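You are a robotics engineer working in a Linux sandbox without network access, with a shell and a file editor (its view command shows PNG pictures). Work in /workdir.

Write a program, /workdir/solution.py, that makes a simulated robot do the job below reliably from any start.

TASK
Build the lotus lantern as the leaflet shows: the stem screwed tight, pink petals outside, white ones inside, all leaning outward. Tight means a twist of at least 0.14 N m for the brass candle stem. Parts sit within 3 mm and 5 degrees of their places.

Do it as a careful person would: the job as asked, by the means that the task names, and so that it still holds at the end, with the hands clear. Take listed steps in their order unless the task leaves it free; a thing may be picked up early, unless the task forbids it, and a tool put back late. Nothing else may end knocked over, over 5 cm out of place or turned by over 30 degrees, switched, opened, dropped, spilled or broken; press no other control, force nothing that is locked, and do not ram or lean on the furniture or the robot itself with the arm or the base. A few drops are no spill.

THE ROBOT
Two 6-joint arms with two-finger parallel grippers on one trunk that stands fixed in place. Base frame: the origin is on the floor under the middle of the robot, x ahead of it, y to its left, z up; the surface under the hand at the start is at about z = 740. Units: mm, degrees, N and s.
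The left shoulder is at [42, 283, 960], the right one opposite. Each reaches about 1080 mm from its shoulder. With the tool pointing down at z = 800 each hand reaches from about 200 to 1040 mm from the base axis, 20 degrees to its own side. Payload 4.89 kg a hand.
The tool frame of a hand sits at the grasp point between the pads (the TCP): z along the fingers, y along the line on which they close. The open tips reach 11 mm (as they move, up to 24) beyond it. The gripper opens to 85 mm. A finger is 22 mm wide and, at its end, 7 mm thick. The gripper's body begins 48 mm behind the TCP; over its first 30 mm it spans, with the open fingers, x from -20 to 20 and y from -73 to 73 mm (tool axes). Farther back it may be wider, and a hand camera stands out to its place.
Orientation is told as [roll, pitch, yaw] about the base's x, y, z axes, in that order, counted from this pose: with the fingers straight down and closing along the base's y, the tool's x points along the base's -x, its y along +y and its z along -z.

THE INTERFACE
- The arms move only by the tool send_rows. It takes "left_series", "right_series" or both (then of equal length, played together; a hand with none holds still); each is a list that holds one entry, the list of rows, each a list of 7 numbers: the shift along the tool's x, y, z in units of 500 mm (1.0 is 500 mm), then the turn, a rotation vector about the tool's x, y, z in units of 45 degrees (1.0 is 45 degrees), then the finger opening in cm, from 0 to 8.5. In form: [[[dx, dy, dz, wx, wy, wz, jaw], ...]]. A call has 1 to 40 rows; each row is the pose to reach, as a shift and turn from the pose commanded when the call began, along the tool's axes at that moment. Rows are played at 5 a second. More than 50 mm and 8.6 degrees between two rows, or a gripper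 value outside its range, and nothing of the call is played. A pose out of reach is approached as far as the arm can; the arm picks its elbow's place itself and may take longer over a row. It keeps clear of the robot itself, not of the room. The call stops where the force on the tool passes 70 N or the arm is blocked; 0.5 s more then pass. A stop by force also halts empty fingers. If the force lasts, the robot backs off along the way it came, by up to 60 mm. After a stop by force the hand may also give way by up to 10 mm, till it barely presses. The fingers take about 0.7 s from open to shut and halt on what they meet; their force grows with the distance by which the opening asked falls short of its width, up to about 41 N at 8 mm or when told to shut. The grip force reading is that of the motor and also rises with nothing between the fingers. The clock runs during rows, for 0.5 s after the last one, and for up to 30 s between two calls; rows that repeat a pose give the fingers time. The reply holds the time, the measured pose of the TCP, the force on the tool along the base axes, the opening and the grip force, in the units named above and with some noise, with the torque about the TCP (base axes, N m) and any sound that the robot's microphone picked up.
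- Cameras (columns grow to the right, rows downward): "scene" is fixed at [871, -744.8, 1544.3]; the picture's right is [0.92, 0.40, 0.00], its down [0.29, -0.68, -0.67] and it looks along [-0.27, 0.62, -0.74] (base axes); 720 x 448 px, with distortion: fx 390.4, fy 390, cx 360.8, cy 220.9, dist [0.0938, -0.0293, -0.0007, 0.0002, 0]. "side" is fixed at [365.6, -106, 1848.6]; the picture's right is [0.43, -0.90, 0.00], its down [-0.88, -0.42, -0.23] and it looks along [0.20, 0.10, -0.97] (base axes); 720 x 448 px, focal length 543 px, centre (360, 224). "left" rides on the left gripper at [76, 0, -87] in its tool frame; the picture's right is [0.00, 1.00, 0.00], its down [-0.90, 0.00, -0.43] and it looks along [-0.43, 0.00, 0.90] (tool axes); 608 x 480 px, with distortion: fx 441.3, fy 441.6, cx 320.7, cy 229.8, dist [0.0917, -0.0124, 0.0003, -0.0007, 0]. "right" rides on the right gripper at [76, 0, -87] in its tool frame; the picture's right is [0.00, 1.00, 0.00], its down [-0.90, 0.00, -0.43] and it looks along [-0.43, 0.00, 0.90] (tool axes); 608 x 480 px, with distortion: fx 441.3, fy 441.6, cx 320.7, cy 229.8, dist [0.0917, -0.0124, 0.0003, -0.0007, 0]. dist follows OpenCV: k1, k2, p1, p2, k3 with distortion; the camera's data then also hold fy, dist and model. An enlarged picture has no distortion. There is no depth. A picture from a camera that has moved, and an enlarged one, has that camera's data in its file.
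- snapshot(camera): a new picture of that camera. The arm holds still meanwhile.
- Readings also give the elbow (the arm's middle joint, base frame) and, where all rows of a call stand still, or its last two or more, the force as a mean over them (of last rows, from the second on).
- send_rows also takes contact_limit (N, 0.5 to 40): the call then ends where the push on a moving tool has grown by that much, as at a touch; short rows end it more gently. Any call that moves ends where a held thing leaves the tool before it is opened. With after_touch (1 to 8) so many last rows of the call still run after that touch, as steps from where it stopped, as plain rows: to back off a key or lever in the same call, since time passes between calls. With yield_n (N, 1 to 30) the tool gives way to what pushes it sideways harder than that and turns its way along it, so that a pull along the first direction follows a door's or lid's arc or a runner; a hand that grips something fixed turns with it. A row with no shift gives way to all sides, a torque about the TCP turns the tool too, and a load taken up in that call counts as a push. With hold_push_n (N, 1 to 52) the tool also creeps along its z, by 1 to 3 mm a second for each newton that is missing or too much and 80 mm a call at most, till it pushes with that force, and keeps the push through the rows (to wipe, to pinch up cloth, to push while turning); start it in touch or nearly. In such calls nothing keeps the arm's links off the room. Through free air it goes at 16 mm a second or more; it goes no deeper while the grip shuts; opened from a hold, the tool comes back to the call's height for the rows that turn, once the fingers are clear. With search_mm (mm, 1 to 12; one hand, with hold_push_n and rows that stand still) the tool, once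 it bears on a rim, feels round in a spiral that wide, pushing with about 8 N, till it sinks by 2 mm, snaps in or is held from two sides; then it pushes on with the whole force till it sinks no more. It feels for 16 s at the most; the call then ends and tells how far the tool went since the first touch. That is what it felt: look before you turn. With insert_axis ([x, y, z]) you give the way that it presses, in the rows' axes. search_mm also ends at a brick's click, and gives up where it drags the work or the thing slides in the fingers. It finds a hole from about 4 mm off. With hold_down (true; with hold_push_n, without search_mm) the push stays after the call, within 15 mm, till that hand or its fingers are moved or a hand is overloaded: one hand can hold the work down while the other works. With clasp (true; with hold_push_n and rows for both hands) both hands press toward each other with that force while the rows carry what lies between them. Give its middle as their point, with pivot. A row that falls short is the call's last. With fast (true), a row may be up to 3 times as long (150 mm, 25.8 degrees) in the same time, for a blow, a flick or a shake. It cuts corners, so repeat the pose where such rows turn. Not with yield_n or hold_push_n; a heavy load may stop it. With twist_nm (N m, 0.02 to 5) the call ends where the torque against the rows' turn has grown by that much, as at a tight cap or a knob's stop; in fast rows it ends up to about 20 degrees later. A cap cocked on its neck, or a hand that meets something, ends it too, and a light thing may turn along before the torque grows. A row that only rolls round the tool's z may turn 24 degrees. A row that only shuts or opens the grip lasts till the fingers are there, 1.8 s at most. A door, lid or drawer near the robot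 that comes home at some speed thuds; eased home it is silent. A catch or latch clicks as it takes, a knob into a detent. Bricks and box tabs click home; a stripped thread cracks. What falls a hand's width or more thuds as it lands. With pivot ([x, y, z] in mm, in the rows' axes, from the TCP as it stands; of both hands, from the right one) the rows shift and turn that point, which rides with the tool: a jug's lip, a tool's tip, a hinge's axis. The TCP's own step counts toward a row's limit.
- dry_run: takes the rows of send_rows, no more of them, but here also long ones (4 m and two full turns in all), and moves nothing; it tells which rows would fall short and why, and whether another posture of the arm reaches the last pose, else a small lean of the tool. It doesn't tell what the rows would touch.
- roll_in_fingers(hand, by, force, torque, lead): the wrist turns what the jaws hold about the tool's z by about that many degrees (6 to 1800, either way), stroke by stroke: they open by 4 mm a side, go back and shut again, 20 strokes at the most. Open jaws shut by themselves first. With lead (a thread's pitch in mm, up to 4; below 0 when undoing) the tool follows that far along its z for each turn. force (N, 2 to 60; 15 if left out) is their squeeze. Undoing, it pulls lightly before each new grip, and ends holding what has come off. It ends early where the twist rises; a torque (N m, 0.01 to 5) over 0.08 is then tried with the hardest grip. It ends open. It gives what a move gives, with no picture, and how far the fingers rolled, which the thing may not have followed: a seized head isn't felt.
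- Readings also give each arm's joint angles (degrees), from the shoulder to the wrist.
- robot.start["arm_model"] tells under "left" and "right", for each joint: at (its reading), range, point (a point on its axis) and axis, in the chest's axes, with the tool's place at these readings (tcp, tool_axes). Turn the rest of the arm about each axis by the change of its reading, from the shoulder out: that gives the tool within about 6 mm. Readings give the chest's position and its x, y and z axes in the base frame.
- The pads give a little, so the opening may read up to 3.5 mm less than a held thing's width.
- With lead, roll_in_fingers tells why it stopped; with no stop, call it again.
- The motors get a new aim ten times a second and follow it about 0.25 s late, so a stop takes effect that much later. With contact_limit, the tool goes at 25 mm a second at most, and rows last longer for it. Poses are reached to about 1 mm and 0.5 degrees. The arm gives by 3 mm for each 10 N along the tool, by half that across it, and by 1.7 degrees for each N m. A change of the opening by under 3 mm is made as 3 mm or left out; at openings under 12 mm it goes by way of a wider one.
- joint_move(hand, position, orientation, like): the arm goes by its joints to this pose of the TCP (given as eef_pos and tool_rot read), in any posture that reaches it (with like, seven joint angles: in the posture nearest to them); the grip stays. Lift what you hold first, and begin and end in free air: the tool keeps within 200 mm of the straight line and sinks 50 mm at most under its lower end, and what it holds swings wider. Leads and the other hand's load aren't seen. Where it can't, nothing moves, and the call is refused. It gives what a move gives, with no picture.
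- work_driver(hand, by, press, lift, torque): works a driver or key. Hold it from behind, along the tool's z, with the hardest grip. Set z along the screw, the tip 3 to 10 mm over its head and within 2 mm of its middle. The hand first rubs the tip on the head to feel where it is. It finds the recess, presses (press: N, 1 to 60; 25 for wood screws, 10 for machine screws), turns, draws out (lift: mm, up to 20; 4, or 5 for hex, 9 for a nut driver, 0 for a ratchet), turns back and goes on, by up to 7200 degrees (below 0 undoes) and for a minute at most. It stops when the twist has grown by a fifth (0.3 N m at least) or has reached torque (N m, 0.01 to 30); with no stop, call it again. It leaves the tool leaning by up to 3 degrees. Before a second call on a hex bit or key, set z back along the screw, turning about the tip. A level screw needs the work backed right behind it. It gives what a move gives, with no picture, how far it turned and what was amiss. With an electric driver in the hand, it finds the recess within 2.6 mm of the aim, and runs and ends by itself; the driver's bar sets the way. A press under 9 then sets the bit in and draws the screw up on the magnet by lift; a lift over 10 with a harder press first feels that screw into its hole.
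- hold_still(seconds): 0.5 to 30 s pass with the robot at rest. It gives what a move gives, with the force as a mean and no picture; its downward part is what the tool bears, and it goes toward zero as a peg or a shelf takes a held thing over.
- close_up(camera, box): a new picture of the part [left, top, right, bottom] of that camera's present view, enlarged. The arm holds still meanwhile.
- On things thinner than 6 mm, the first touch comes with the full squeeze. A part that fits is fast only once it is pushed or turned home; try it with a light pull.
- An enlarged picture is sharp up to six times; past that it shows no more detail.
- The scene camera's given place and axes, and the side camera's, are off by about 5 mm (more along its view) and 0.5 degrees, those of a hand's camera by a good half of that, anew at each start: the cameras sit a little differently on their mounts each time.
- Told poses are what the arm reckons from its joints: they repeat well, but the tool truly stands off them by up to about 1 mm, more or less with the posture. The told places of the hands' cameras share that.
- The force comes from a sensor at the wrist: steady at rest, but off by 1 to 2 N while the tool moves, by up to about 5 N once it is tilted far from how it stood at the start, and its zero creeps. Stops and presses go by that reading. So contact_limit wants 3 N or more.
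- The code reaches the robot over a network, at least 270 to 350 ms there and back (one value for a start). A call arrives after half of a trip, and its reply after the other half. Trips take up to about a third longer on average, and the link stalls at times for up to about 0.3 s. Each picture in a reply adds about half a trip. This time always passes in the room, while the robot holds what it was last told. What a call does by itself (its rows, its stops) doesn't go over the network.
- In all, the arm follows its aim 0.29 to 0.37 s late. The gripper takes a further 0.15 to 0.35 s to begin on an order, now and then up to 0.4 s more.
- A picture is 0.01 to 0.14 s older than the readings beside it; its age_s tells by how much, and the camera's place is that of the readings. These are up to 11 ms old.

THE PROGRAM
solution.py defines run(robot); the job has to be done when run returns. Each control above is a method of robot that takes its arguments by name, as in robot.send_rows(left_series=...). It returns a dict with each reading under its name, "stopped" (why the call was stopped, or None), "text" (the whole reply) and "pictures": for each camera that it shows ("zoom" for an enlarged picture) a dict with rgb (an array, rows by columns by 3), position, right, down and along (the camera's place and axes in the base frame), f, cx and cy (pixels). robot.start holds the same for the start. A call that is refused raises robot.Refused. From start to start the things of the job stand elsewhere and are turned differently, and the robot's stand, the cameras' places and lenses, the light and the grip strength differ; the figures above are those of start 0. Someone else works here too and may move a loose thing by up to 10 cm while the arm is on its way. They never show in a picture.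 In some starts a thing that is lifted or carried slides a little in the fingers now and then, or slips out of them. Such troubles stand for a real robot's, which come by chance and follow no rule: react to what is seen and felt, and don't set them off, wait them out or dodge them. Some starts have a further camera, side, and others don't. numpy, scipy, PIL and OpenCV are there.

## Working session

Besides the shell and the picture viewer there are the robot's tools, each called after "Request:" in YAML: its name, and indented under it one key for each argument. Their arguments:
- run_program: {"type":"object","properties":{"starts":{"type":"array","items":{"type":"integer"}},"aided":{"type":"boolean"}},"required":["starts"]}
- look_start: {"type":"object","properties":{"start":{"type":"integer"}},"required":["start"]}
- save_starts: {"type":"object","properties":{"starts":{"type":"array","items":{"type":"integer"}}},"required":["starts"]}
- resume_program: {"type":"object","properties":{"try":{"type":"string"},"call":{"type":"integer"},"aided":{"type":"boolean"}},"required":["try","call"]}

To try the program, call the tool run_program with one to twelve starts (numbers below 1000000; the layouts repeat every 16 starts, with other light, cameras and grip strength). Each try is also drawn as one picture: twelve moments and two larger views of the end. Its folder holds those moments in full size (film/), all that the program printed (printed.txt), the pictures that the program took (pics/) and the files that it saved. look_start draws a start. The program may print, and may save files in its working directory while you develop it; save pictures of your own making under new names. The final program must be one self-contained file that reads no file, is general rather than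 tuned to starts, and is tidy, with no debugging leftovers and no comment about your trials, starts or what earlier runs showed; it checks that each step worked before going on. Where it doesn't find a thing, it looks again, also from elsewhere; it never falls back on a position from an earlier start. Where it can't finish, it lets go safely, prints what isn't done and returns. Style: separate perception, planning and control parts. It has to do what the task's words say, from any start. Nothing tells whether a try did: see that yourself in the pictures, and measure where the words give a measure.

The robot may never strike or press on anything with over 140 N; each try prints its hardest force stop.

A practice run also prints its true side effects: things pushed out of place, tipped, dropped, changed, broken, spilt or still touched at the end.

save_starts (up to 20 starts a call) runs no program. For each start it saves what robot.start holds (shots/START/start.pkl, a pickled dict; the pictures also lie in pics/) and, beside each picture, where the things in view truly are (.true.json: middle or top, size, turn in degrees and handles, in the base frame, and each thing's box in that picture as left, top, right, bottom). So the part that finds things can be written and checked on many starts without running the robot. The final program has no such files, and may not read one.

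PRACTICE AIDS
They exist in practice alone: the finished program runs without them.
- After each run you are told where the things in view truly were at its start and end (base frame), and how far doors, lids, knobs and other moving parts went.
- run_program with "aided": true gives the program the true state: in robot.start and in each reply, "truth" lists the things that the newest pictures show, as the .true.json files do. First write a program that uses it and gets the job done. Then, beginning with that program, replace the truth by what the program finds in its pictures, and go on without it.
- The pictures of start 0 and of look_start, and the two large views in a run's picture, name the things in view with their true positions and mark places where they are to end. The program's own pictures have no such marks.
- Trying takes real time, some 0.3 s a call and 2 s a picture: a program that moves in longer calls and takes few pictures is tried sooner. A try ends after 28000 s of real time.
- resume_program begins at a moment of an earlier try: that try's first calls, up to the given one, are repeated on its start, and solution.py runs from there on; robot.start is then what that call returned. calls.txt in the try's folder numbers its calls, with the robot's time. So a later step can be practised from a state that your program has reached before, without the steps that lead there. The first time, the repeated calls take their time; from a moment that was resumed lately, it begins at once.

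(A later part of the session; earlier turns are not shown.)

```bash
cd /workdir && cat src/60_build.py
```

```text
# ======================================================================================
# Control: getting about, and looking over the table
# ======================================================================================

STATIONS = (                            # the cameras' x, left y, right y, z and dip
    (680, 230, -330, 1280, 68), (540, 230, -330, 1280, 78), (400, 230, -330, 1280, 83))
FURTHER_STATIONS = (
    ((440, 140, -200, 1210, 76), (620, 140, -200, 1210, 66)),
    ((420, 320, -420, 1200, 84), (640, 320, -420, 1200, 72)))
CALIBRATION_LOOKS = ((0, 64.5, 280), (70, 80, 240), (-70, 55, 240))     # bearing, dip, distance


class Scout:
    """Keeps the scene up to date and leads the arms through it."""

    def __init__(self, robot):
        self.body = Body(robot)
        self.arms = self.body.arms
        self.planner = Planner({hand: arm.kinematics for hand, arm in self.arms.items()})
        self.scene, self.outdated = None, True
        self.last_trouble, self.searched = None, []
        self.further_stations = itertools.chain([()], itertools.cycle(FURTHER_STATIONS))

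    def room_for(self, hand, other_at=None):
        other = self.arms[OTHER[hand]]
        tool = other.aim if other_at is None else other_at
        return Room(self.scene, figure=figure_of(other.kinematics, tool, other.gap, other.load))

    def way_to(self, hand, goal, other_at=None):
        arm = self.arms[hand]
        return route(self.room_for(hand, other_at), arm.kinematics, arm.aim, goal, arm.gap,
                     arm.load)

    def travel(self, hand, goal, opening=None):
        """Lead a hand to a pose on a clear way; an idle other hand makes room if it has to."""
        other = OTHER[hand]
        if opening is not None:
            self.arms[hand].opening = opening
        for parking in [None] + parkings(other) * (self.arms[other].load is None):
            path = self.way_to(hand, goal, parking)
            if path:
                if parking is not None:
                    self.retire(other, parking)
                self.body.play({hand: path}, settle=1)
                return
        raise Setback(f"the {hand} hand has no clear way")

    def park(self, hand):
        if all(gap_between(self.arms[hand].aim, pose)[0] > 10 for pose in parkings(hand)):
            self.retire(hand, parkings(hand)[0])

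    def retire(self, hand, parking):
        """Go to a parking place; where no way seems clear, straight up first."""
        arm = self.arms[hand]
        path = self.way_to(hand, parking) if self.scene else None
        if path is None:
            above = raised(arm.aim, parking[2, 3] - 60)
            path = line(arm.aim, above) + (glide(arm.kinematics, above, parking)
                                           or line(above, parking))
        self.body.play({hand: path})

    def withdraw(self, hand):
        """Take a hand away from whatever it was at: a part straight up, bare fingers backward."""
        arm = self.arms[hand]
        if arm.load is None and arm.opening < arm.width - 2 and arm.width > 3:
            self.body.release(hand)
        if self.scene is None or self.room_for(hand).clearance(
                arm.kinematics, arm.aim, arm.gap, arm.load) >= TRAVEL_CLEARANCE:
            return
        goal = shifted(arm.aim, 60 * UP) if arm.load else backed(arm.aim, 60)
        if arm.can_follow([goal]):
            self.body.move(hand, goal, step=12)

    def look_over_table(self):
        """Pictures of the whole table; after the first time, from further places as well."""
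        views = []
        for arm in self.arms.values():
            arm.opening = WIDE_OPEN
        for x, *ys, z, dip in STATIONS + next(self.further_stations):
            self.body.play({hand: line(self.arms[hand].aim, camera_tool([x, y, z], 0, dip, 0))
                            for hand, y in zip(HANDS, ys)}, settle=2)
            views += [self.body.look(hand) for hand in HANDS]
        self.body.play({hand: line(self.arms[hand].aim, parkings(hand)[0]) for hand in HANDS})
        return views

    def look_round(self, spot, reach, distance):
        """Close pictures, from as many sides as can be had, of all within reach of a spot."""
        hand, tools = self.planner.viewpoints(self.scene, spot, distance)
        self.park(OTHER[hand])
        views = []
        for tool in tools:
            self.travel(hand, tool, WIDE_OPEN)
            views.append(self.body.look(hand, spot + np.r_[circle(reach, -25), circle(reach, 35)]))
        self.park(hand)
        return views

    def look_closer(self, part):
        """Replace a loose part of the scene by what shows there from several sides."""
        views = self.look_round(part.middle, 85, 260)
        if len(views) > 1:
            self.scene.loose.remove(part)
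            find_parts(views, self.scene, [part], thorough=True)

    def search(self, spots):
        """Look round the first few of these spots that haven't been searched in vain."""
        unsearched = (spot for spot in spots
                      if all(np.linalg.norm(spot - other) > 45 for other in self.searched))
        for spot in itertools.islice(unsearched, 4):
            views = self.look_round(spot, 85, 260)
            self.searched.append(spot)
            if len(views) > 1:
                find_parts(views, self.scene, thorough=True)
            if not any(map(self.scene.missing, SHAPE)):
                break

    def calibrate_cameras(self, base):
        """Learn from close views of the bare base how the cameras sit; returns the base's pose."""
        views = []
        for hand in HANDS:
            for look in CALIBRATION_LOOKS:
                self.body.move(hand, camera_tool(base[:3, 3], *look), settle=2)
                views.append(self.body.look(hand, transform(base, circle(BASE_RADIUS + 3))))
            self.body.move(hand, parkings(hand)[0])
        result = calibrate(views, base)
        if result is None:
            raise Setback("the base's slots don't show from close by")
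        for hand in HANDS:
            self.arms[hand].mount = result[0][hand]
        return result[1]

    def survey(self):
        """Find everything anew; only which places in the lantern are filled is kept."""
        views = self.look_over_table()
        base = track_base(views, self.scene) if self.scene else find_base(views)
        if base is None:
            raise Setback("the base is not to be seen")
        if self.scene is None:
            base = self.calibrate_cameras(base)
            for view in views:
                view.pose = view.tool @ self.arms[view.hand].mount
        scene = Scene(base, find_leaflet(views, base), find_racks(views))
        if self.scene:
            scene.filled, scene.ground = self.scene.filled, self.scene.ground
            scene.leaflet = self.scene.leaflet if scene.leaflet is None else scene.leaflet
        former = self.scene.loose if self.scene else []
        scene.loose = [part for part in former if is_unmoved(views, scene, part)]
        find_parts(views, scene, former)
        first_time, self.scene = self.scene is None, scene
        for part in list(scene.loose):
            doubtful = part.support < DOUBTFUL if first_time else part not in former
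            if doubtful or self.planner.failures(part):
                self.look_closer(part)
        if any(map(scene.missing, SHAPE)):
            self.search(suspect_spots(views, scene, former, self.last_trouble))
        if not any(map(scene.missing, SHAPE)):
            self.searched = []
        self.outdated = False


# ======================================================================================
# Control: building the lantern
# ======================================================================================

THREAD_PITCH = 1.25
TIGHTENING, TIGHT = 0.24, 0.17          # N m: what is asked of the wrist, and what has to be felt
MOST_STEPS, MOST_SETBACKS = 90, 10      # the setbacks count anew after each part that is set


class Builder(Scout):
    def __init__(self, robot):
        super().__init__(robot)
        self.refused = robot.Refused

    # ---- taking, handing over and laying down

    def approach(self, pick):
        """Look at the part from close by and put the open fingers round it.

        Returns the pick as it now is, or None if the close look calls for another plan."""
        hand, scene = pick.hand, self.scene
        self.park(OTHER[hand])
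        self.travel(hand, backed(pick.tool, LOOK_BACK), WIDE_OPEN)
        part = self.look_at(hand, pick.part)
        pick = self.planner.pick(scene, Room(scene), part, hand,
                                 pick.grip.following(pick.part, part))
        if pick:
            self.arms[hand].opening = pick.grip.opening
            self.body.line_up(hand, backed(pick.tool, 36), tolerance=1.0)
            self.reach_for(pick)
        return pick

    def take(self, pick):
        self.body.grasp(pick.hand, pick.load(self.arms[pick.hand].tool))
        self.scene.loose.remove(pick.part)
        self.lift(pick.hand)

    def look_at(self, hand, part):
        """Replace a loose part of the scene by what a close view shows of it."""
        view = self.body.look(hand, surroundings(part))
        found = refit_loose(view, self.scene, part)
        if found is None:
            raise Setback(f"the {NAMES[part.kind]} isn't where it was")
        self.scene.loose[self.scene.loose.index(part)] = found
        return found

    def reach_for(self, pick):
        """Bring the open fingers round the part; where they need all the depth, feel the floor."""
        hand, grip = pick.hand, pick.grip
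        arm = self.arms[hand]
        swing = finger_reach(grip.width) - finger_reach(grip.opening)
        shallow = tip_height(self.scene, pick.tool, grip.width) < TIP_HEIGHT + 1
        touched = self.body.feel_way(hand, backed(pick.tool, -(swing + 4.5) * shallow))
        if touched and (inverse(pick.tool) @ arm.tool)[2, 3] < -2.5:
            raise Setback(f"the fingers met something on their way to the {NAMES[grip.kind]}")
        if touched and swing > 0.6:
            self.body.move(hand, backed(arm.aim, swing))
        elif shallow and not touched:
            self.body.move(hand, pick.tool)

    def lift(self, hand):
        """Lift the load clear: along its tab if it stands in a slot, round what overhangs it."""
        arm = self.arms[hand]
        upright = arm.load.kind in PETAL and arm.held[2, 2] > 0.97
        loose = shifted(arm.aim, 20 * arm.held[:3, 2] if upright else 6 * UP)
        aside = sidestep(Room(self.scene), arm.kinematics, loose, arm.gap, arm.load)
        out = raised(aside, arm.aim[2, 3] + 20)
        path = line(arm.aim, out, 7) if aside is loose else (
            line(arm.aim, loose, 7) + line(loose, aside, 7) + line(aside, out, 7))
        self.body.play({hand: path + line(out, shifted(out, 35 * UP), 18)})

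    def hand_over(self, job):
        giver, taker = job.pick.hand, OTHER[job.pick.hand]
        giving, grip = self.arms[giver], job.second_grip
        self.travel(giver, giving.load.tool_for(job.meeting))
        self.travel(taker, backed(giving.held @ grip.pose, LOOK_BACK), WIDE_OPEN)
        part = self.see_load(giver, by=taker)
        self.arms[taker].opening = grip.opening
        self.body.line_up(taker, backed(part.pose @ grip.pose, 30), tolerance=1.0)
        if self.body.feel_way(taker, part.pose @ grip.pose, gentle=0):
            raise Setback("the hands touched at the handover")
        self.body.grasp(taker, grip.load)
        self.body.release(giver, play=16)
        self.body.move(giver, backed(giving.aim, LOOK_BACK), step=18)
        self.park(giver)

    def see_load(self, hand, by=None, view=None):
        """Measure in a picture how a hand holds its petal."""
        arm = self.arms[hand]
        part = Part(arm.load.kind, arm.held)
        part = fit_widely([view or self.body.look(by or hand, surroundings(part))], part)
        if part.support < 0.45:
            raise Setback(f"the {NAMES[part.kind]} doesn't sit in the {hand} hand as it should")
        arm.load = replace(arm.load, pose=inverse(arm.tool) @ part.pose)
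        return part

    def lay_down(self, hand):
        arm = self.arms[hand]
        pose = self.planner.resting_place(self.scene, hand, arm.load, arm.held[:3, 3])
        if pose is None:
            raise Setback(f"there is no room to lay the {NAMES[arm.load.kind]} down")
        tool = arm.load.tool_for(pose)
        self.travel(hand, shifted(tool, 60 * UP))
        self.body.move(hand, shifted(tool, 30 * UP), step=15)
        self.body.feel_way(hand, shifted(tool, -12 * UP), gentle=22)
        if arm.tool[2, 3] > tool[2, 3] + 15:
            self.scene.loose.append(Part(arm.load.kind, arm.held))
            raise Setback("the place to lay it down isn't free")
        self.scene.loose.append(Part(arm.load.kind, pose))
        self.planner.laid_aside.append(self.scene.loose[-1])
        if not is_at_rest(self.scene.loose[-1]):
            self.outdated, self.last_trouble = True, pose[:3, 3]
        self.body.move(hand, shifted(arm.aim, 1.5 * UP))
        self.body.release(hand, FINGER_PLAY)
        self.body.move(hand, backed(arm.aim, LOOK_BACK), step=18)

    def shove(self, job):
        """Feel for the table with the shut fingers, then push along just over it."""
        hand, arm = job.hand, self.arms[job.hand]
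        self.outdated = True
        self.park(OTHER[hand])
        self.travel(hand, backed(job.tool, LOOK_BACK), 0.0)
        self.body.line_up(hand, backed(job.tool, 20), tolerance=1.0)
        if self.body.feel_way(hand, backed(job.tool, -5)):
            self.body.move(hand, shifted(arm.aim, 1.5 * UP))
        self.body.play({hand: line(arm.aim, shifted(arm.aim, job.shift), 3)}, contact_limit=6)
        self.body.move(hand, shifted(arm.aim, -4 * unit(job.shift)))
        self.body.move(hand, backed(arm.aim, LOOK_BACK), step=12)

    # ---- setting parts in

    def see_base(self, view, *parts, about=None):
        fit = refit_base([view], self.scene, *parts, about=about)
        if fit.support < 0.45:
            raise Setback("the base isn't where it was")
        self.scene.base = fit.pose

    def feel_into(self, hand, mouth, depth, search, tries):
        """Lower the load from the pose `mouth` until it goes in by `depth`, trying round about."""
        arm = self.arms[hand]
        for _ in range(tries):
            pose = mouth @ pose_of(search.next_offset())
            self.body.line_up(hand, arm.load.tool_for(shifted(pose, 3.5 * UP)), tolerance=0.3)
            self.body.feel_way(hand, shifted(arm.aim, -(depth + 9) * UP), gentle=depth + 9)
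            reached = (inverse(mouth) @ arm.held)[:3, 3]
            if reached[2] < -depth:
                return True
            search.rule_out(reached)
            self.body.move(hand, shifted(arm.aim, (3.5 - reached[2]) * UP), step=6)
        return False

    def set_petal(self, hand, place):
        arm, scene = self.arms[hand], self.scene
        self.travel(hand, arm.load.tool_for(shifted(scene.seat(place, lean=0), HOVER * UP)))
        self.see_load(hand)
        if self.planner.setting_cost(scene, self.room_for(hand), hand, arm.load, place) >= NO_WAY:
            raise Setback("the petal can't go in as it is held")
        self.body.move(hand, arm.load.tool_for(shifted(scene.seat(place, lean=0), 70 * UP)), 15)
        for _ in range(2):
            mouth = slot_pose(scene.base, *place)
            lookout, shows_slot = self.planner.lookout(scene, hand, arm.load, place)
            if self.body.feel_way(hand, lookout, gentle=0):
                raise Setback("the petal touched something over its slot")
            view = self.body.look(hand, np.r_[surroundings(Part(place[0], arm.held)),
                                              transform(mouth, circle(25))])
            petal = self.see_load(hand, view=view)
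            if shows_slot:
                self.see_base(view, petal, about=mouth)
            if self.feel_into(hand, slot_pose(scene.base, *place), SLOT_DEPTH - 3.5,
                              HoleSearch(0.6, (0.6, 1.2)), tries=5):
                break
        else:
            raise Setback("the petal doesn't go into its slot")
        self.body.move(hand, shifted(arm.aim, -2 * UP))
        self.body.release(hand)
        scene.filled.append(place)
        self.body.move(hand, backed(arm.aim, LOOK_BACK), step=14, settle=1)
        self.check_place(self.body.look(hand, surroundings(Part(place[0], scene.seat(place)))), place)

    def check_place(self, view, place):
        """See that a part stands in its place; if it doesn't seem to, look from other sides."""
        part = fit_seated([view], self.scene, place)
        if part.support < 0.4 or not is_seated(part, self.scene, place):
            self.review()
            if place not in self.scene.filled:
                raise Setback(f"the {NAMES[part.kind]} doesn't stand in its place")

    def set_round(self, hand):
        arm, scene = self.arms[hand], self.scene
        kind = arm.load.kind
        seat = self.planner.round_seat(scene, hand, arm.load)
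        self.travel(hand, arm.load.tool_for(shifted(seat, 45 * UP)))
        view = self.body.look(hand)
        part = fit_rings([view], Part(kind, arm.held), (3, 0.3, 3, 0.5, 2), arm.tool[:3, :3])
        if part.support > SURE and np.any(np.array(gap_between(part.pose, arm.held)) > [2.5, 3]):
            arm.load = replace(arm.load, pose=inverse(arm.tool) @ part.pose)
        self.see_base(view, part)
        rim, depth = ROUND[kind].entry
        mouth = pose_of(scene.seat((kind, 0))[:3, 3] + rim * UP, seat[:3, :3])
        if not self.feel_into(hand, mouth, depth, HoleSearch(1.0, (0.9, 0.9)), tries=10):
            raise Setback(f"the {kind} doesn't go in")
        self.body.release(hand, FINGER_PLAY)
        self.finish_round(hand, kind)

    def finish_round(self, hand, kind):
        """With the open fingers round a part in its place: screw it, leave it and check it."""
        scene = self.scene
        if kind == "stem":
            self.screw_stem(hand)
        scene.filled.append((kind, 0))
        self.body.move(hand, backed(self.arms[hand].aim, LOOK_BACK), step=18, settle=1)
        view = self.body.look(hand, transform(scene.base, circle(BASE_RADIUS - 8)))
        self.see_base(view)
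        self.check_place(view, (kind, 0))

    def screw_stem(self, hand):
        """Turn the stem down until it is tight; if it won't get tight, take it off again."""
        arm = self.arms[hand]
        grip = Grip("stem", "rim", yaw=azimuth(-arm.aim[:3, 0]) - 90)
        upright = shifted(self.scene.seat(("stem", 0)) @ grip.pose, 3 * UP)
        self.body.line_up(hand, upright, tolerance=0.4)
        for _ in range(3):
            stopped = self.body.roll(hand, by=1800, torque=TIGHTENING, lead=THREAD_PITCH)
            upright = shifted(upright, (arm.tool - upright)[2, 3] * UP)
            self.body.play({hand: glide(arm.kinematics, arm.aim, upright) or [upright]})
            if stopped and self.holds_twist(hand, grip.load):
                return
        if any(self.body.roll(hand, by=-1800, lead=-THREAD_PITCH) for _ in range(3)):
            self.body.grasp(hand, grip.load)
        raise Setback("the stem doesn't get tight")

    def holds_twist(self, hand, load):
        """Whether the stem stands a twist that counts as tight without turning on."""
        arm = self.arms[hand]
        self.body.grasp(hand, load)
        rows = [arm.aim @ pose_of(rotation=turn_z(angle)) for angle in np.arange(1, 21) / 4]
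        holds = self.body.play({hand: rows}, twist_nm=TIGHT)
        self.body.release(hand, FINGER_PLAY)
        return holds

    # ---- the whole job

    def do(self, job):
        hand = job.pick.hand
        if job.source:
            self.scene.filled.remove(job.source)
            self.scene.loose.append(job.pick.part)
            self.planner.emptied.append(job.source)
        try:
            pick = self.approach(job.pick)
            if pick is None:
                return
            if is_on_stud(pick.part, self.scene):
                self.scene.loose.remove(pick.part)
                return self.finish_round(hand, "stem")
            self.take(pick)
            if job.second_grip:
                self.hand_over(job)
                hand = OTHER[hand]
        except Setback:
            self.planner.failed_picks.append(job.pick)
            self.last_trouble = self.arms[hand].tool[:3, 3]
            raise
        try:
            if job.place is None:
                self.lay_down(hand)
            elif job.place[0] in PETAL:
                self.set_petal(hand, job.place)
            else:
                self.set_round(hand)
        except Setback:
            self.planner.failed_settings.append((hand, job.place))
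            self.last_trouble = self.arms[hand].tool[:3, 3]
            raise

    def free_hands(self):
        """Leave off safely: draw back, lay down what is held, and park."""
        for hand in sorted(HANDS, key=lambda hand: self.arms[hand].load is not None):
            self.withdraw(hand)
            if self.arms[hand].load:
                self.lay_down(hand)
            if self.scene:
                self.park(hand)

    def let_go(self):
        """Leave off for good.  What finds no better place is put down right under the hand."""
        for way_out in (self.free_hands, self.put_down):
            try:
                return way_out()
            except (Setback, self.refused) as trouble:
                print(f"Setback: {trouble}.")

    def put_down(self):
        for hand, arm in self.arms.items():
            if arm.load:
                drop = arm.load.cloud(arm.aim)[:, 2].min() - TABLE_Z + 10
                self.body.feel_way(hand, shifted(arm.aim, -drop * UP))
                self.body.release(hand, FINGER_PLAY)
                self.body.move(hand, backed(arm.aim, LOOK_BACK), step=18)

    def review(self):
        """Look at the lantern from all sides to see which places are filled."""
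        views = self.look_round(self.scene.base[:3, 3] + 30 * UP, 135, 340)
        if len(views) < 2:
            raise Setback("no camera gets round the lantern")
        review_places(views, self.scene)

    def lacking(self):
        """The kinds of parts that the lantern still lacks, in the leaflet's order."""
        return [kind for kind in SHAPE if self.scene is None or self.scene.free_places(kind)]

    def step(self):
        """Do the next job.  Tells whether there is none left and the lantern looks right."""
        if not self.lacking():
            self.review()
            if self.lacking():
                raise Setback("the lantern doesn't look complete")
            return True
        kind = self.lacking()[0]
        job = self.planner.next_job(self.scene, kind)
        if job:
            (self.shove if isinstance(job, Shove) else self.do)(job)
            return False
        if kind != "stem" and not any(part.kind == kind for part in self.scene.loose):
            self.review()
        raise Setback(f"no {NAMES[kind]} is to be had")

    def build(self):
        """Tells whether the lantern was built.  After a setback it looks at everything anew."""
        setbacks, most_filled = 0, 0
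        for _ in range(MOST_STEPS):
            try:
                if self.outdated:
                    self.free_hands()
                    self.survey()
                if self.step():
                    return True
                if len(self.scene.filled) > most_filled:
                    setbacks, most_filled = 0, len(self.scene.filled)
            except (Setback, self.refused) as trouble:
                print(f"Setback: {trouble}.")
                setbacks, self.outdated = setbacks + 1, True
                if setbacks > MOST_SETBACKS:
                    break
        return False


def run(robot):
    builder = Builder(robot)
    if builder.build():
        print("The lantern is built.")
        return
    builder.let_go()
    lacking = [NAMES[kind] for kind in builder.lacking()]
    print("Not done:", ", ".join(lacking) or "the last inspection")
```

```bash
cd /workdir && cat src/45_jobs.py
```

```text
# ======================================================================================
# Planning: which part next, by which hand and with which grip
# ======================================================================================

FINGER_PLAY = 9.0                       # the fingers come this much wider than the part
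RELEASE_PLAY = 6.0                      # and leave it this much wider
LOOK_BACK = 70.0                        # a hand looks at a part from this far before its grip
HOVER = 100.0                           # a petal arrives this high over its seat
TIP_HEIGHT = 0.7                        # of the fingertips over what a part lies on
MOST_LEAN = 48.0                        # of a hand that lays something down
LANTERN_BERTH = 235.0                   # other work is done this far from the lantern's middle
SETTING_LEANS = {"pink": (-20, -10, -28, -35, 0, -42), "white": (15, 25, 5, -5, 35, -12)}
FINGERTIP = 9.0                         # the radius of the shut fingers, as they shove a petal
NO_WAY = 1e4


@dataclass(frozen=True)
class Grip:
    """A way to put the fingers to a part.

    For a round part: "rim" from its top; "flank" across it while it lies tipped.
    For a petal: "waist" by its edges, fit for setting it in; "tab" by the ends of its tab, fit
    for handing it over; "across" only to move it away.
    The hand leans by `angle` about the part's x axis, and is turned by `yaw` about its z axis."""
    kind: str
    style: str
    angle: float = 0.0
    camera_inside: bool = True
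    cost: float = 0.0
    yaw: float = 0.0

    @property
    def width(self):
        return 16.0 if self.style == "tab" else SHAPE[self.kind].width

    @property
    def opening(self):
        return self.width + FINGER_PLAY

    @property
    def depths(self):
        """How far the fingertips should reach past their point of the part, and at least."""
        if self.style == "rim":
            return ROUND[self.kind].grip_depth, 5.0
        return {"flank": (5.0, 1.0), "waist": (9.0, 2.5), "tab": (6.5, 0.3),
                "across": (7.0, 1.2)}[self.style]

    @property
    def point(self):
        """The point, in the part's frame, that comes between the fingers."""
        return {"rim": 0 * UP, "tab": 6.5 * UP}.get(self.style, SHAPE[self.kind].waist)

    @cached_property
    def pose(self):
        """Of the tool in the part's frame."""
        rotation = turn_z(self.yaw) @ turn_x(-self.angle) @ turn_z(90 if self.camera_inside else -90)
        return backed(pose_of(self.point, rotation @ TOOL_DOWN),
                      finger_reach(self.width) - self.depths[0])

    def tool_on(self, part):
        """The tool's pose for this grip; the fingers stay level if the part is nearly so."""
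        tool = part.pose @ self.pose
        level = tool[:3, 1] * [1, 1, 0]
        roll = min(angle_between(tool[:3, 1], level), 8.0)
        return turned_about(tool, turn(roll * unit(np.cross(tool[:3, 1], level))),
                            transform(part.pose, self.point))

    def following(self, before, after):
        """This grip once a part was seen better; one from above keeps its way through the room."""
        if self.style in ("rim", "flank", "waist"):
            return self
        return replace(self, angle=self.angle + wrap(pitch_of(after.pose) - pitch_of(before.pose)))

    @property
    def load(self):
        return Load(self.kind, inverse(self.pose), self.width)


@lru_cache(maxsize=None)
def setting_grips(kind):
    if kind in ROUND:
        return [Grip(kind, "rim", cost=abs(yaw) / 90, yaw=yaw - 90) for yaw in range(-165, 180, 15)]
    return [Grip(kind, "waist", lean, inside, 1.5 * rank + (0 if inside else 14))
            for rank, lean in enumerate(SETTING_LEANS[kind]) for inside in (True, False)]


def pitch_of(pose):
    return float(np.degrees(np.arctan2(pose[2, 1], pose[2, 2])))


def is_at_rest(part):
    """Whether a part that is let go of in this pose stays just so."""
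    shape = SHAPE[part.kind]
    if part.kind in ROUND:
        return part.pose[2, 2] > 0.999
    return any(abs(wrap(pitch_of(part.pose) - rest)) < 6 for rest in (shape.flat, shape.overturned))


def upright_grips(part, style):
    """Grips from about straight above on a petal as it lies."""
    return [Grip(part.kind, style, pitch_of(part.pose) + tilt, inside, abs(tilt) / 4 + inside)
            for tilt in (0, -12, 12, -24, 24) for inside in (False, True)]


def righting_grips(part):
    """Grips on a tipped part from the side of its top; the more they lean, the farther it turns."""
    pitch = angle_between(part.pose[:3, 2], UP)
    return [Grip(part.kind, "flank", pitch - lean, cost=max(0, pitch - lean - MOST_LEAN) / 3, yaw=yaw)
            for lean in (40, 32, 24, 12, 0) for yaw in (range(0, 360, 45) if pitch > 170 else [0])]


def tightness(clearance):
    """The cost of having this little room."""
    return NO_WAY if clearance < 0 else 4 * max(0.0, 3.8 - clearance)


def lies_under(lower, upper):
    """Whether one part would lift the other one with it."""
    near = cdist(lower.cloud[:, :2], upper.cloud[:, :2]) < 3.5
    above = (upper.cloud[:, 2] - lower.cloud[:, 2:])[near]
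    return len(above) > 5 and above.mean() > 0


def tip_height(scene, tool, width):
    """How high the fingertips stay over the floor while they shut on, or leave, this width."""
    ys = np.array([width, width + FINGER_PLAY + 14]) / 2
    tips = transform(tool, grid([-11, 0, 11], np.r_[ys, -ys], [finger_reach(width)]))
    return float(np.min(tips[:, 2] - scene.floor(tips)))


@dataclass
class Pick:
    """Where a hand is to shut on a part."""
    part: Part
    hand: str
    grip: Grip
    tool: np.ndarray
    cost: float

    def load(self, tool):
        """How the part sits in a hand that shut on it at this pose; shutting centres it."""
        pose = inverse(tool) @ self.part.pose
        off_centre = transform(pose, self.grip.point)[1]
        return Load(self.part.kind, shifted(pose, [0, -off_centre, 0]), self.grip.width)


@dataclass
class Job:
    """Take a part; perhaps hand it over at a meeting pose; set it in its place, or else aside."""
    pick: Pick
    place: tuple = None
    second_grip: Grip = None
    meeting: np.ndarray = None
    source: tuple = None                # the place in the lantern that the part is taken from


@dataclass
class Shove:
    """Put the shut fingers down beside a petal that no grip reaches, and push it along."""
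    hand: str
    tool: np.ndarray
    shift: np.ndarray


def shoved(part, base, way):
    """How a petal lies at each point of a fingertip's way; the base doesn't yield."""
    feet = part.cloud[part.cloud[:, 2] < part.cloud[:, 2].min() + 2.5]
    centre, spread = transform(inverse(part.pose), feet.mean(axis=0)), feet.var(axis=0).sum() + 25
    heights = part.cloud[:, 2]
    for fingertip in way:
        for middle, radius, missed in 2 * [(fingertip, FINGERTIP, heights < fingertip[2] - 2),
                                           (base[:3, 3], BASE_RADIUS, heights > BASE_TOP - 4)]:
            offsets = (part.cloud - middle) * [1, 1, 0]
            overlaps = radius - np.linalg.norm(offsets, axis=1) - FAR * missed
            touch = overlaps.argmax()
            if overlaps[touch] > 0:
                normal, pivot = unit(offsets[touch]), transform(part.pose, centre)
                lever = np.cross(part.cloud[touch] - pivot, normal)[2]
                slide = overlaps[touch] / (1 + lever ** 2 / spread)
                pose = turned_about(part.pose, turn_z(np.degrees(slide * lever / spread)), pivot)
                part = Part(part.kind, shifted(pose, slide * normal))
        yield part


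def shoving_ways(scene, part):
    """Straight ways of a fingertip that begin just clear of a petal and run into it."""
    for bearing, aside in itertools.product(range(0, 360, 30), (0, -14, 14, -30, 30, -45, 45)):
        ahead, across = heading(bearing), heading(bearing + 90)
        offsets = part.cloud - part.middle - aside * across
        met = np.abs(offsets @ across) < FINGERTIP + 3
        if met.any():
            steps = np.min(offsets[met] @ ahead) - FINGERTIP - 7 + span(0, 90, 3)
            way = part.middle + aside * across + np.outer(steps, ahead)
            way[:, 2] = scene.floor(way[:1]) + TIP_HEIGHT
            yield way


class Planner:
    def __init__(self, kinematics):
        self.kinematics = kinematics
        self.parked = {hand: [kinematics[hand].solve(pose) for pose in parkings(hand)]
                       for hand in HANDS}
        self.failed_picks, self.failed_settings, self.laid_aside, self.emptied = [], [], [], []
        self.crowding = {}

    def strain(self, hand, tool):
        """The cost of a posture near the arm's limits, or near the other arm while that rests."""
        posture = self.kinematics[hand].solve(tool)
        if posture is None or posture.leeway < LEAST_LEEWAY:
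            return NO_WAY
        apart = max(map(posture.distance_to, self.parked[OTHER[hand]]))
        if apart < 35:
            return NO_WAY
        return 0.3 * max(0.0, 14 - posture.leeway) + 0.1 * max(0.0, 90 - apart)

    def viewpoints(self, scene, spot, distance):
        """A hand, and poses from which its camera sees a spot from sides that lie far apart."""
        room = Room(scene)
        around = [camera_tool(spot, bearing, 54, distance) for bearing in range(-135, 136, 15)]
        tools = {hand: [tool for tool in around if self.strain(hand, tool) < 3 and room.clearance(
            self.kinematics[hand], tool, WIDE_OPEN) > TRAVEL_CLEARANCE] for hand in HANDS}
        hand = max(HANDS, key=lambda hand: len(tools[hand]) + SIDE[hand] * spot[1] / 100)
        chosen = np.linspace(0, len(tools[hand]) - 1, min(4, len(tools[hand])))
        return hand, [tools[hand][round(i)] for i in chosen]

    # ---- taking a part

    def pick(self, scene, room, part, hand, grip):
        """The pick with this hand and grip, or None if there is no room for it."""
        centred = grip.tool_on(part)
        if centred[2, 2] > -0.55:
            return None
        cost = max(self.strain(hand, backed(centred, back)) for back in (0, LOOK_BACK))
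        if cost >= NO_WAY:
            return None

        def squeezed_in(sidestep):
            """The cost and the pose with the fingers this far off the middle."""
            tool = shifted(centred, sidestep * centred[:3, 1])
            lack = max(0.0, TIP_HEIGHT - tip_height(scene, tool, grip.width)) / -tool[2, 2]
            if lack > grip.depths[0] - grip.depths[1]:
                return NO_WAY, tool
            tool = backed(tool, lack)
            way = [backed(tool, back) for back in (0, 10, 25, 45)] + [shifted(tool, 55 * UP)]
            clearance = room.clearance_along(self.kinematics[hand], way, grip.opening)
            return tightness(clearance) + 0.25 * lack ** 2 + abs(sidestep), tool

        squeeze, tool = squeezed_in(0)
        if squeeze > 7:
            squeeze, tool = min((squeeze, tool), squeezed_in(-3), squeezed_in(3),
                                key=lambda way: way[0])
        if squeeze >= NO_WAY or room.clearance(self.kinematics[hand], backed(tool, LOOK_BACK),
                                               WIDE_OPEN) < 2:
            return None
        cost += squeeze + grip.cost - SIDE[hand] * tool[1, 3] / 250
        cost += sum(3 + 12 * (old.hand == hand and gap_between(old.tool, tool)[1] < 8)
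                    for old in self.failures(part))
        return Pick(part, hand, grip, tool, cost)

    def failures(self, part):
        return [old for old in self.failed_picks if old.part.kind == part.kind
                and (part.kind in ROUND or np.linalg.norm(old.part.middle - part.middle) < 12)]

    def picks(self, scene, room, part, grips):
        found = [self.pick(scene, room, part, hand, grip) for hand in HANDS for grip in grips]
        return sorted(filter(None, found), key=lambda pick: pick.cost)

    def useful_picks(self, scene, room, part):
        """Picks after which the part can go to the lantern."""
        tabs = upright_grips(part, "tab") if part.kind in PETAL else []
        return self.picks(scene, room, part, setting_grips(part.kind) + tabs)

    # ---- setting it in

    def setting_cost(self, scene, room, hand, load, place):
        kinematics = self.kinematics[hand]
        tool = load.tool_for(scene.seat(place, lean=0))
        way = ([shifted(tool, height * UP) for height in (0, 15, 35, 60, HOVER)]
               + [backed(tool, back) for back in (15, 35, LOOK_BACK)])
        cost = max(self.strain(hand, pose) for pose in (tool, way[4], way[-1]))
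        if cost < NO_WAY:
            cost += tightness(room.clearance_along(kinematics, way, load.width + RELEASE_PLAY))
        return cost + 8 * self.failed_settings.count((hand, place))

    def lookout(self, scene, hand, load, place):
        """Where to hold a petal over its slot so that the hand's camera sees both, and if it does."""
        mouth, room = slot_pose(scene.base, *place), Room(scene)
        slot = transform(mouth, grid([-8, 0, 8], [-2.5, 0, 2.5, 4.5], [0]))

        def hidden(tool):
            eye = (tool @ CAMERA_MOUNT)[:3, 3]
            return scene.screen(Part(load.kind, tool @ load.pose))(slot, eye).mean()

        tools = [load.tool_for(mouth @ pose_of([0, outward, 16])) for outward in (0, 5, 10, 16)]
        tool = min(tools[:1] + [tool for tool in tools[1:] if room.clearance(
            self.kinematics[hand], tool, load.width, load) > 4], key=hidden)
        return tool, hidden(tool) < 0.3

    def round_seat(self, scene, hand, load):
        """The pose for a round part in its place that suits the hand best; it may turn at will."""
        room, seat = Room(scene), scene.seat((load.kind, 0))
        kinematics = self.kinematics[hand]

        def cost(pose):
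            tool = load.tool_for(pose)
            return (self.strain(hand, tool) + gap_between(tool, pose_of(rotation=TOOL_DOWN))[1] / 30
                    + tightness(room.clearance(kinematics, tool, WIDE_OPEN)))
        return min((seat @ pose_of(rotation=turn_z(yaw)) for yaw in range(0, 360, 15)), key=cost)

    def meeting_pose(self, scene, pick, second_grip):
        """Where, over the table and off the lantern, a petal can pass from hand to hand."""
        giver, taker = pick.hand, OTHER[pick.hand]
        holds = {giver: inverse(pick.part.pose) @ pick.tool, taker: second_grip.pose}
        openings = {giver: pick.grip.opening, taker: second_grip.opening}
        room = Room(scene, [pick.part])

        def way(hand, pose):
            return [backed(pose @ holds[hand], back) for back in (0, 35, LOOK_BACK)]

        def suits(hand, pose):
            return (all(self.strain(hand, tool) < 2 for tool in way(hand, pose)[::2])
                    and room.clearance_along(self.kinematics[hand], way(hand, pose), 65,
                                             enough=20) >= 20)

        def passes(hand, pose):
            """Whether a hand can come and go while the other one holds the petal."""
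            other = OTHER[hand]
            figure = figure_of(self.kinematics[other], pose @ holds[other], openings[other])
            return Room(scene, [pick.part], figure).clearance_along(
                self.kinematics[hand], way(hand, pose), openings[hand]) >= 4

        apart = wrap(pick.grip.angle - second_grip.angle)
        attitude = (turn_z(0 if apart * SIDE[giver] > 0 else 180)
                    @ turn_x(second_grip.angle + apart / 2))
        spots = scene.spots(70, 30)
        from_lantern = np.linalg.norm(spots[:, :2] - scene.base[:2, 3], axis=1)
        detour = np.linalg.norm(spots - pick.part.middle, axis=1) + from_lantern
        spots = spots[np.argsort(detour + 10 * np.maximum(LANTERN_BERTH - from_lantern, 0))][:24]
        for yaws in ((0, -20, 20), (-45, 45, -70, 70)):
            poses = (pose_of(spot + height * UP, turn_z(yaw) @ attitude)
                     for spot, height, yaw in itertools.product(spots, (75, 130), yaws))
            suitable = (pose for pose in poses if all(suits(hand, pose) for hand in HANDS))
            for pose in itertools.islice(suitable, 12):
                if all(passes(hand, pose) for hand in HANDS):
                    return pose
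        return None

    def petal_job(self, scene, parts):
        """Shares the free slots out among the loose petals, and returns the job to begin with."""
        room, kind = Room(scene), parts[0].kind
        places, grips = scene.free_places(kind), setting_grips(kind)
        setting = {(hand, grip, place): self.setting_cost(scene, room, hand, grip.load, place)
                   for hand in HANDS for grip in grips for place in places}
        options = {}
        for i, part in enumerate(parts):
            picks = self.useful_picks(scene, room, part)
            for j, place in enumerate(places):
                way = np.linalg.norm(scene.seat(place)[:3, 3] - part.middle) / 150
                jobs = [(way + pick.cost + setting[pick.hand, pick.grip, place], Job(pick, place))
                        for pick in picks if pick.grip.style == "waist"]
                jobs += [(way + 16 + pick.cost + grip.cost + setting[OTHER[pick.hand], grip, place],
                          Job(pick, place, grip))
                         for pick in picks if pick.grip.style == "tab" for grip in grips]
                options[i, j] = sorted((job for job in jobs if job[0] < NO_WAY / 2),
                                       key=lambda job: job[0])
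        costs = np.array([[options[i, j][0][0] if options[i, j] else 100.0
                           for j in range(len(places))] for i in range(len(parts))])
        shares = set(zip(*linear_sum_assignment(costs + self.doubts(parts)[:, None])))
        hurry = self.urgencies(scene, parts)
        for i, j in sorted(options, key=lambda ij: (-hurry[ij[0]] + costs[ij] / 10
                                                    + 3 * (ij not in shares))):
            for _, job in options[i, j][:4]:
                if job.second_grip:
                    job.meeting = self.meeting_pose(scene, job.pick, job.second_grip)
                if job.second_grip is None or job.meeting is not None:
                    return job
        return None

    @staticmethod
    def doubts(parts):
        return np.array([60 * max(0.0, 0.5 - part.support) for part in parts])

    def urgencies(self, scene, parts):
        """Petals near the lantern go first; doubtful, awkward and covered ones go last."""
        return [-np.linalg.norm(part.middle - scene.base[:3, 3]) / 200 - doubt / 5
                - len(self.failures(part))
                - 10 * any(lies_under(part, other) for other in scene.loose if other is not part)
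                for part, doubt in zip(parts, self.doubts(parts))]

    # ---- moving it out of the way

    def outlook(self, scene, part):
        """For each hand, the cost of its best useful pick of a part once the pink petals stand."""
        grown = replace(scene, filled=scene.filled + scene.free_places("pink"))
        room = Room(grown, [part])
        crowded = room.tree.query(part.cloud)[0].min() < 18
        picks = [] if crowded else self.useful_picks(grown, room, part)
        return [min([30.0] + [pick.cost for pick in picks if pick.hand == hand]) for hand in HANDS]

    def crowds_lantern(self, scene, part):
        """Whether a petal is in the way of the pink ones, or would be out of reach beside them."""
        if part not in self.crowding:
            distance = np.linalg.norm(part.cloud[:, :2] - scene.base[:2, 3], axis=1).min()
            self.crowding[part] = (distance < LANTERN_BERTH - 20 and min(
                self.outlook(replace(scene, loose=[]), part)) > 17)
        return self.crowding[part]

    def resting_place(self, scene, hand, load, near):
        """A free place on the table or a board where the hand can lay its load down."""
        room, kinematics, shape = Room(scene), self.kinematics[hand], SHAPE[load.kind]
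        if load.kind in ROUND:
            leaning = [turn_y(lean) @ TOOL_DOWN @ load.pose[:3, :3]
                       for lean in span(-MOST_LEAN, MOST_LEAN, 2)]
            rest = shape.resting(max(leaning, key=lambda rotation: rotation[2, 2]))
        else:
            pitch = pitch_of(load.pose) + 180
            to_flat, to_overturned = wrap(shape.flat - pitch), wrap(shape.overturned - pitch)
            lean = to_overturned if abs(to_overturned) < MOST_LEAN else to_flat
            rest = shape.resting(turn_x(pitch + np.clip(lean, -MOST_LEAN, MOST_LEAN)))
        rest = shifted(rest, -Part(load.kind, rest).middle * [1, 1, 0])
        spots = scene.spots(25, 35)
        spots = spots[np.linalg.norm(spots[:, :2] - scene.base[:2, 3], axis=1) > LANTERN_BERTH - 35]
        spots[:, 2] = scene.floor(spots) - TABLE_Z
        spots = spots[np.argsort(np.linalg.norm(spots - near, axis=1) / 2 + np.abs(spots[:, 1])
                                 + 8 * spots[:, 2])]
        free = room.tree.query(spots + TABLE_Z * UP)[0]
        usable = []
        for berth in (30, 16):
            for spot, yaw in itertools.product(spots[free > berth + 15], range(0, 360, 45)):
                part = Part(load.kind, pose_of(spot, turn_z(yaw)) @ rest)
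                if not self.is_free(scene, room, part, berth):
                    continue
                tool = load.tool_for(part.pose)
                tool = shifted(tool, max(0.0, -tip_height(scene, tool, load.width)) * UP)
                way = [shifted(tool, up * UP) for up in (4, 30, 60)]
                if self.strain(hand, way[0]) > 1 or room.clearance_along(
                        kinematics, way, load.width + RELEASE_PLAY, enough=3) < 3:
                    continue
                costs = self.outlook(scene, part)
                usable.append((2 * min(costs) + max(costs), part.pose))
                if usable[-1][0] < 9 or len(usable) >= 30:
                    return min(usable, key=lambda place: place[0])[1]
        return min(usable, key=lambda place: place[0])[1] if usable else None

    @staticmethod
    def is_free(scene, room, part, berth):
        """Whether a part would lie on one level, with this much room all round it."""
        around = (part.cloud[::6, None] + circle(berth, count=8)).reshape(-1, 3)
        floor = scene.floor(around)
        if floor.min() != floor.max() or floor[0] == BASE_TOP:
            return False
        around[:, 2] = floor + 6
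        return (room.solid_distances(around).min() > 0
                and room.tree.query(part.cloud)[0].min() > berth)

    def any_picks(self, scene, room, part):
        grips = righting_grips(part) if part.tipped else setting_grips(part.kind)
        if part.kind in PETAL:
            grips = upright_grips(part, "tab") + upright_grips(part, "across") + grips
        return self.picks(scene, room, part, grips)

    def clearing_job(self, scene, parts):
        """A job that moves one of these parts to a free place, unless that was done in vain."""
        room = Room(scene)
        parts = [part for part in parts
                 if sum(same_part(part, laid) for laid in self.laid_aside) < 2]
        for part in sorted(parts, key=lambda part: any(
                lies_under(part, other) for other in scene.loose if other is not part)):
            for pick in self.any_picks(scene, room, part):
                return Job(pick)
        return None

    @staticmethod
    def shoves(scene, room, part):
        """The ways of a fingertip for which a petal has room, as (room won, way, petal after it)."""
        def freedom(petal):
            return np.minimum(room.distances(petal.cloud), 60).mean()

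        leeway, inset = min(3.0, room.distance_to(part.cloud) - 2), min(-25, scene.inset(part.middle))
        beside_base = Room(replace(scene, base=shifted(scene.base, [1e4, 0, 0]), filled=[],
                                   loose=scene.built + scene.loose), [part])
        found = []
        for way in shoving_ways(scene, part):
            for count, moved in enumerate(shoved(part, scene.base, way), 1):
                if count % 2 == 0 and (beside_base.distance_to(moved.cloud) < leeway
                                       or scene.inset(moved.middle) < inset):
                    break
                if count % 10 == 0:
                    found.append((freedom(moved) - freedom(part), way[:count], moved))
        return sorted(found, key=lambda shove: -shove[0])

    def shove_along(self, whole, room, way):
        """The steepest hand that can go this way with an edge of its shut fingers, or None."""
        for lean, bearing, hand in itertools.product((0, 20, -20, 35, 50), range(0, 360, 30), HANDS):
            rotation = turn_z(bearing) @ turn_y(lean) @ TOOL_DOWN
            edge = rotation @ [-11 * np.sign(lean), 0, finger_reach(0)]
            tools = [pose_of(point - edge, rotation) for point in way[::-3]]
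            start = pose_of(way[0] - edge, rotation)
            if (self.strain(hand, start) < 3 and all(
                    place.clearance_along(self.kinematics[hand], poses, 0, enough=2) >= 2
                    for place, poses in ((whole, [backed(start, back) for back in (0, 25, LOOK_BACK)]),
                                         (room, tools + [backed(tools[0], LOOK_BACK)])))):
                return Shove(hand, start, way[-1] - way[0])
        return None

    def shoving_job(self, scene, parts):
        """A shove after which one of the lying petals offers a grip, or at least has more room."""
        second_best, most_room = None, 2.0
        for part in parts:
            if part.kind in ROUND or part.pose[2, 2] > 0.93 or scene.floor(part.middle) == BASE_TOP:
                continue
            whole, room = Room(scene), Room(scene, [part])
            ways = ((gain, self.shove_along(whole, room, way), moved)
                    for gain, way, moved in self.shoves(scene, room, part))
            for gain, shove, moved in itertools.islice((way for way in ways if way[1]), 20):
                if any(pick.cost < 14 for pick in self.any_picks(scene, room, moved)):
                    return shove
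                if gain > most_room:
                    second_best, most_room = shove, gain
        return second_best

    def opening_job(self, scene, parts):
        """A job that takes a petal out of the lantern again, so as to get at one of these parts."""
        def without(places):
            return replace(scene, filled=[place for place in scene.filled if place not in places])

        def helps(places):
            room = Room(without(places))
            return any(self.any_picks(scene, room, part) for part in parts)

        petals = {place: Part(place[0], scene.seat(place)) for place in scene.filled
                  if place[0] in PETAL and self.emptied.count(place) < 2}
        if not petals or not helps(petals):
            return None
        clouds = np.concatenate([part.cloud for part in parts])
        for place in sorted(petals, key=lambda place: (not helps([place]),
                                                       cdist(petals[place].cloud, clouds).min())):
            for pick in self.picks(scene, Room(scene), petals[place], setting_grips(place[0])):
                return Job(pick, source=place)
        return None

    # ---- the order of things

    def freeing_job(self, scene, parts):
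        """A job that makes room for a grip on one of these parts."""
        neighbours = [other for other in scene.loose if other not in parts and any(
            cdist(other.cloud, part.cloud).min() < 45 for part in parts)]
        return (self.clearing_job(scene, parts) or self.clearing_job(scene, neighbours)
                or self.shoving_job(scene, parts + neighbours) or self.opening_job(scene, parts))

    def next_job(self, scene, kind):
        """The next job towards having the parts of this kind in their places."""
        parts = [part for part in scene.loose if part.kind == kind]
        if not parts:
            return None
        if kind in ROUND:
            picks = self.useful_picks(scene, Room(scene), parts[0])
            return Job(picks[0], (kind, 0)) if picks else self.freeing_job(scene, parts)
        crowding = [part for part in scene.loose
                    if part.kind in PETAL and self.crowds_lantern(scene, part)]
        crowding.sort(key=lambda part: part.kind == kind)
        only_one = [part.kind for part in crowding] == [kind]
        job = (only_one and self.petal_job(scene, crowding) or self.freeing_job(scene, crowding)
               or self.petal_job(scene, parts) or self.freeing_job(scene, parts))
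        if isinstance(job, Job) and len(self.failures(job.pick.part)) >= 3:
            return self.shoving_job(scene, [job.pick.part]) or job
        return job


class HoleSearch:
    """Where to try next for a hole whose place is known only roughly."""

    def __init__(self, doubt, play):
        self.play = np.array(play)
        self.spots = grid(*[np.linspace(-3, 3, 25) * doubt] * 2)
        self.belief = np.exp(-0.5 * np.sum((self.spots / doubt) ** 2, axis=1)) + 0.01

    def chances(self, offsets):
        """Of going in from each offset, were the hole at each of the spots."""
        return np.exp(-np.sum(((offsets[:, None] - self.spots) / self.play) ** 2, axis=2) ** 2)

    def next_offset(self):
        return np.r_[self.spots[np.argmax(self.chances(self.spots) @ self.belief)], 0.0]

    def rule_out(self, offset):
        self.belief *= 1 - 0.85 * self.chances(offset[None, :2])[0]
```

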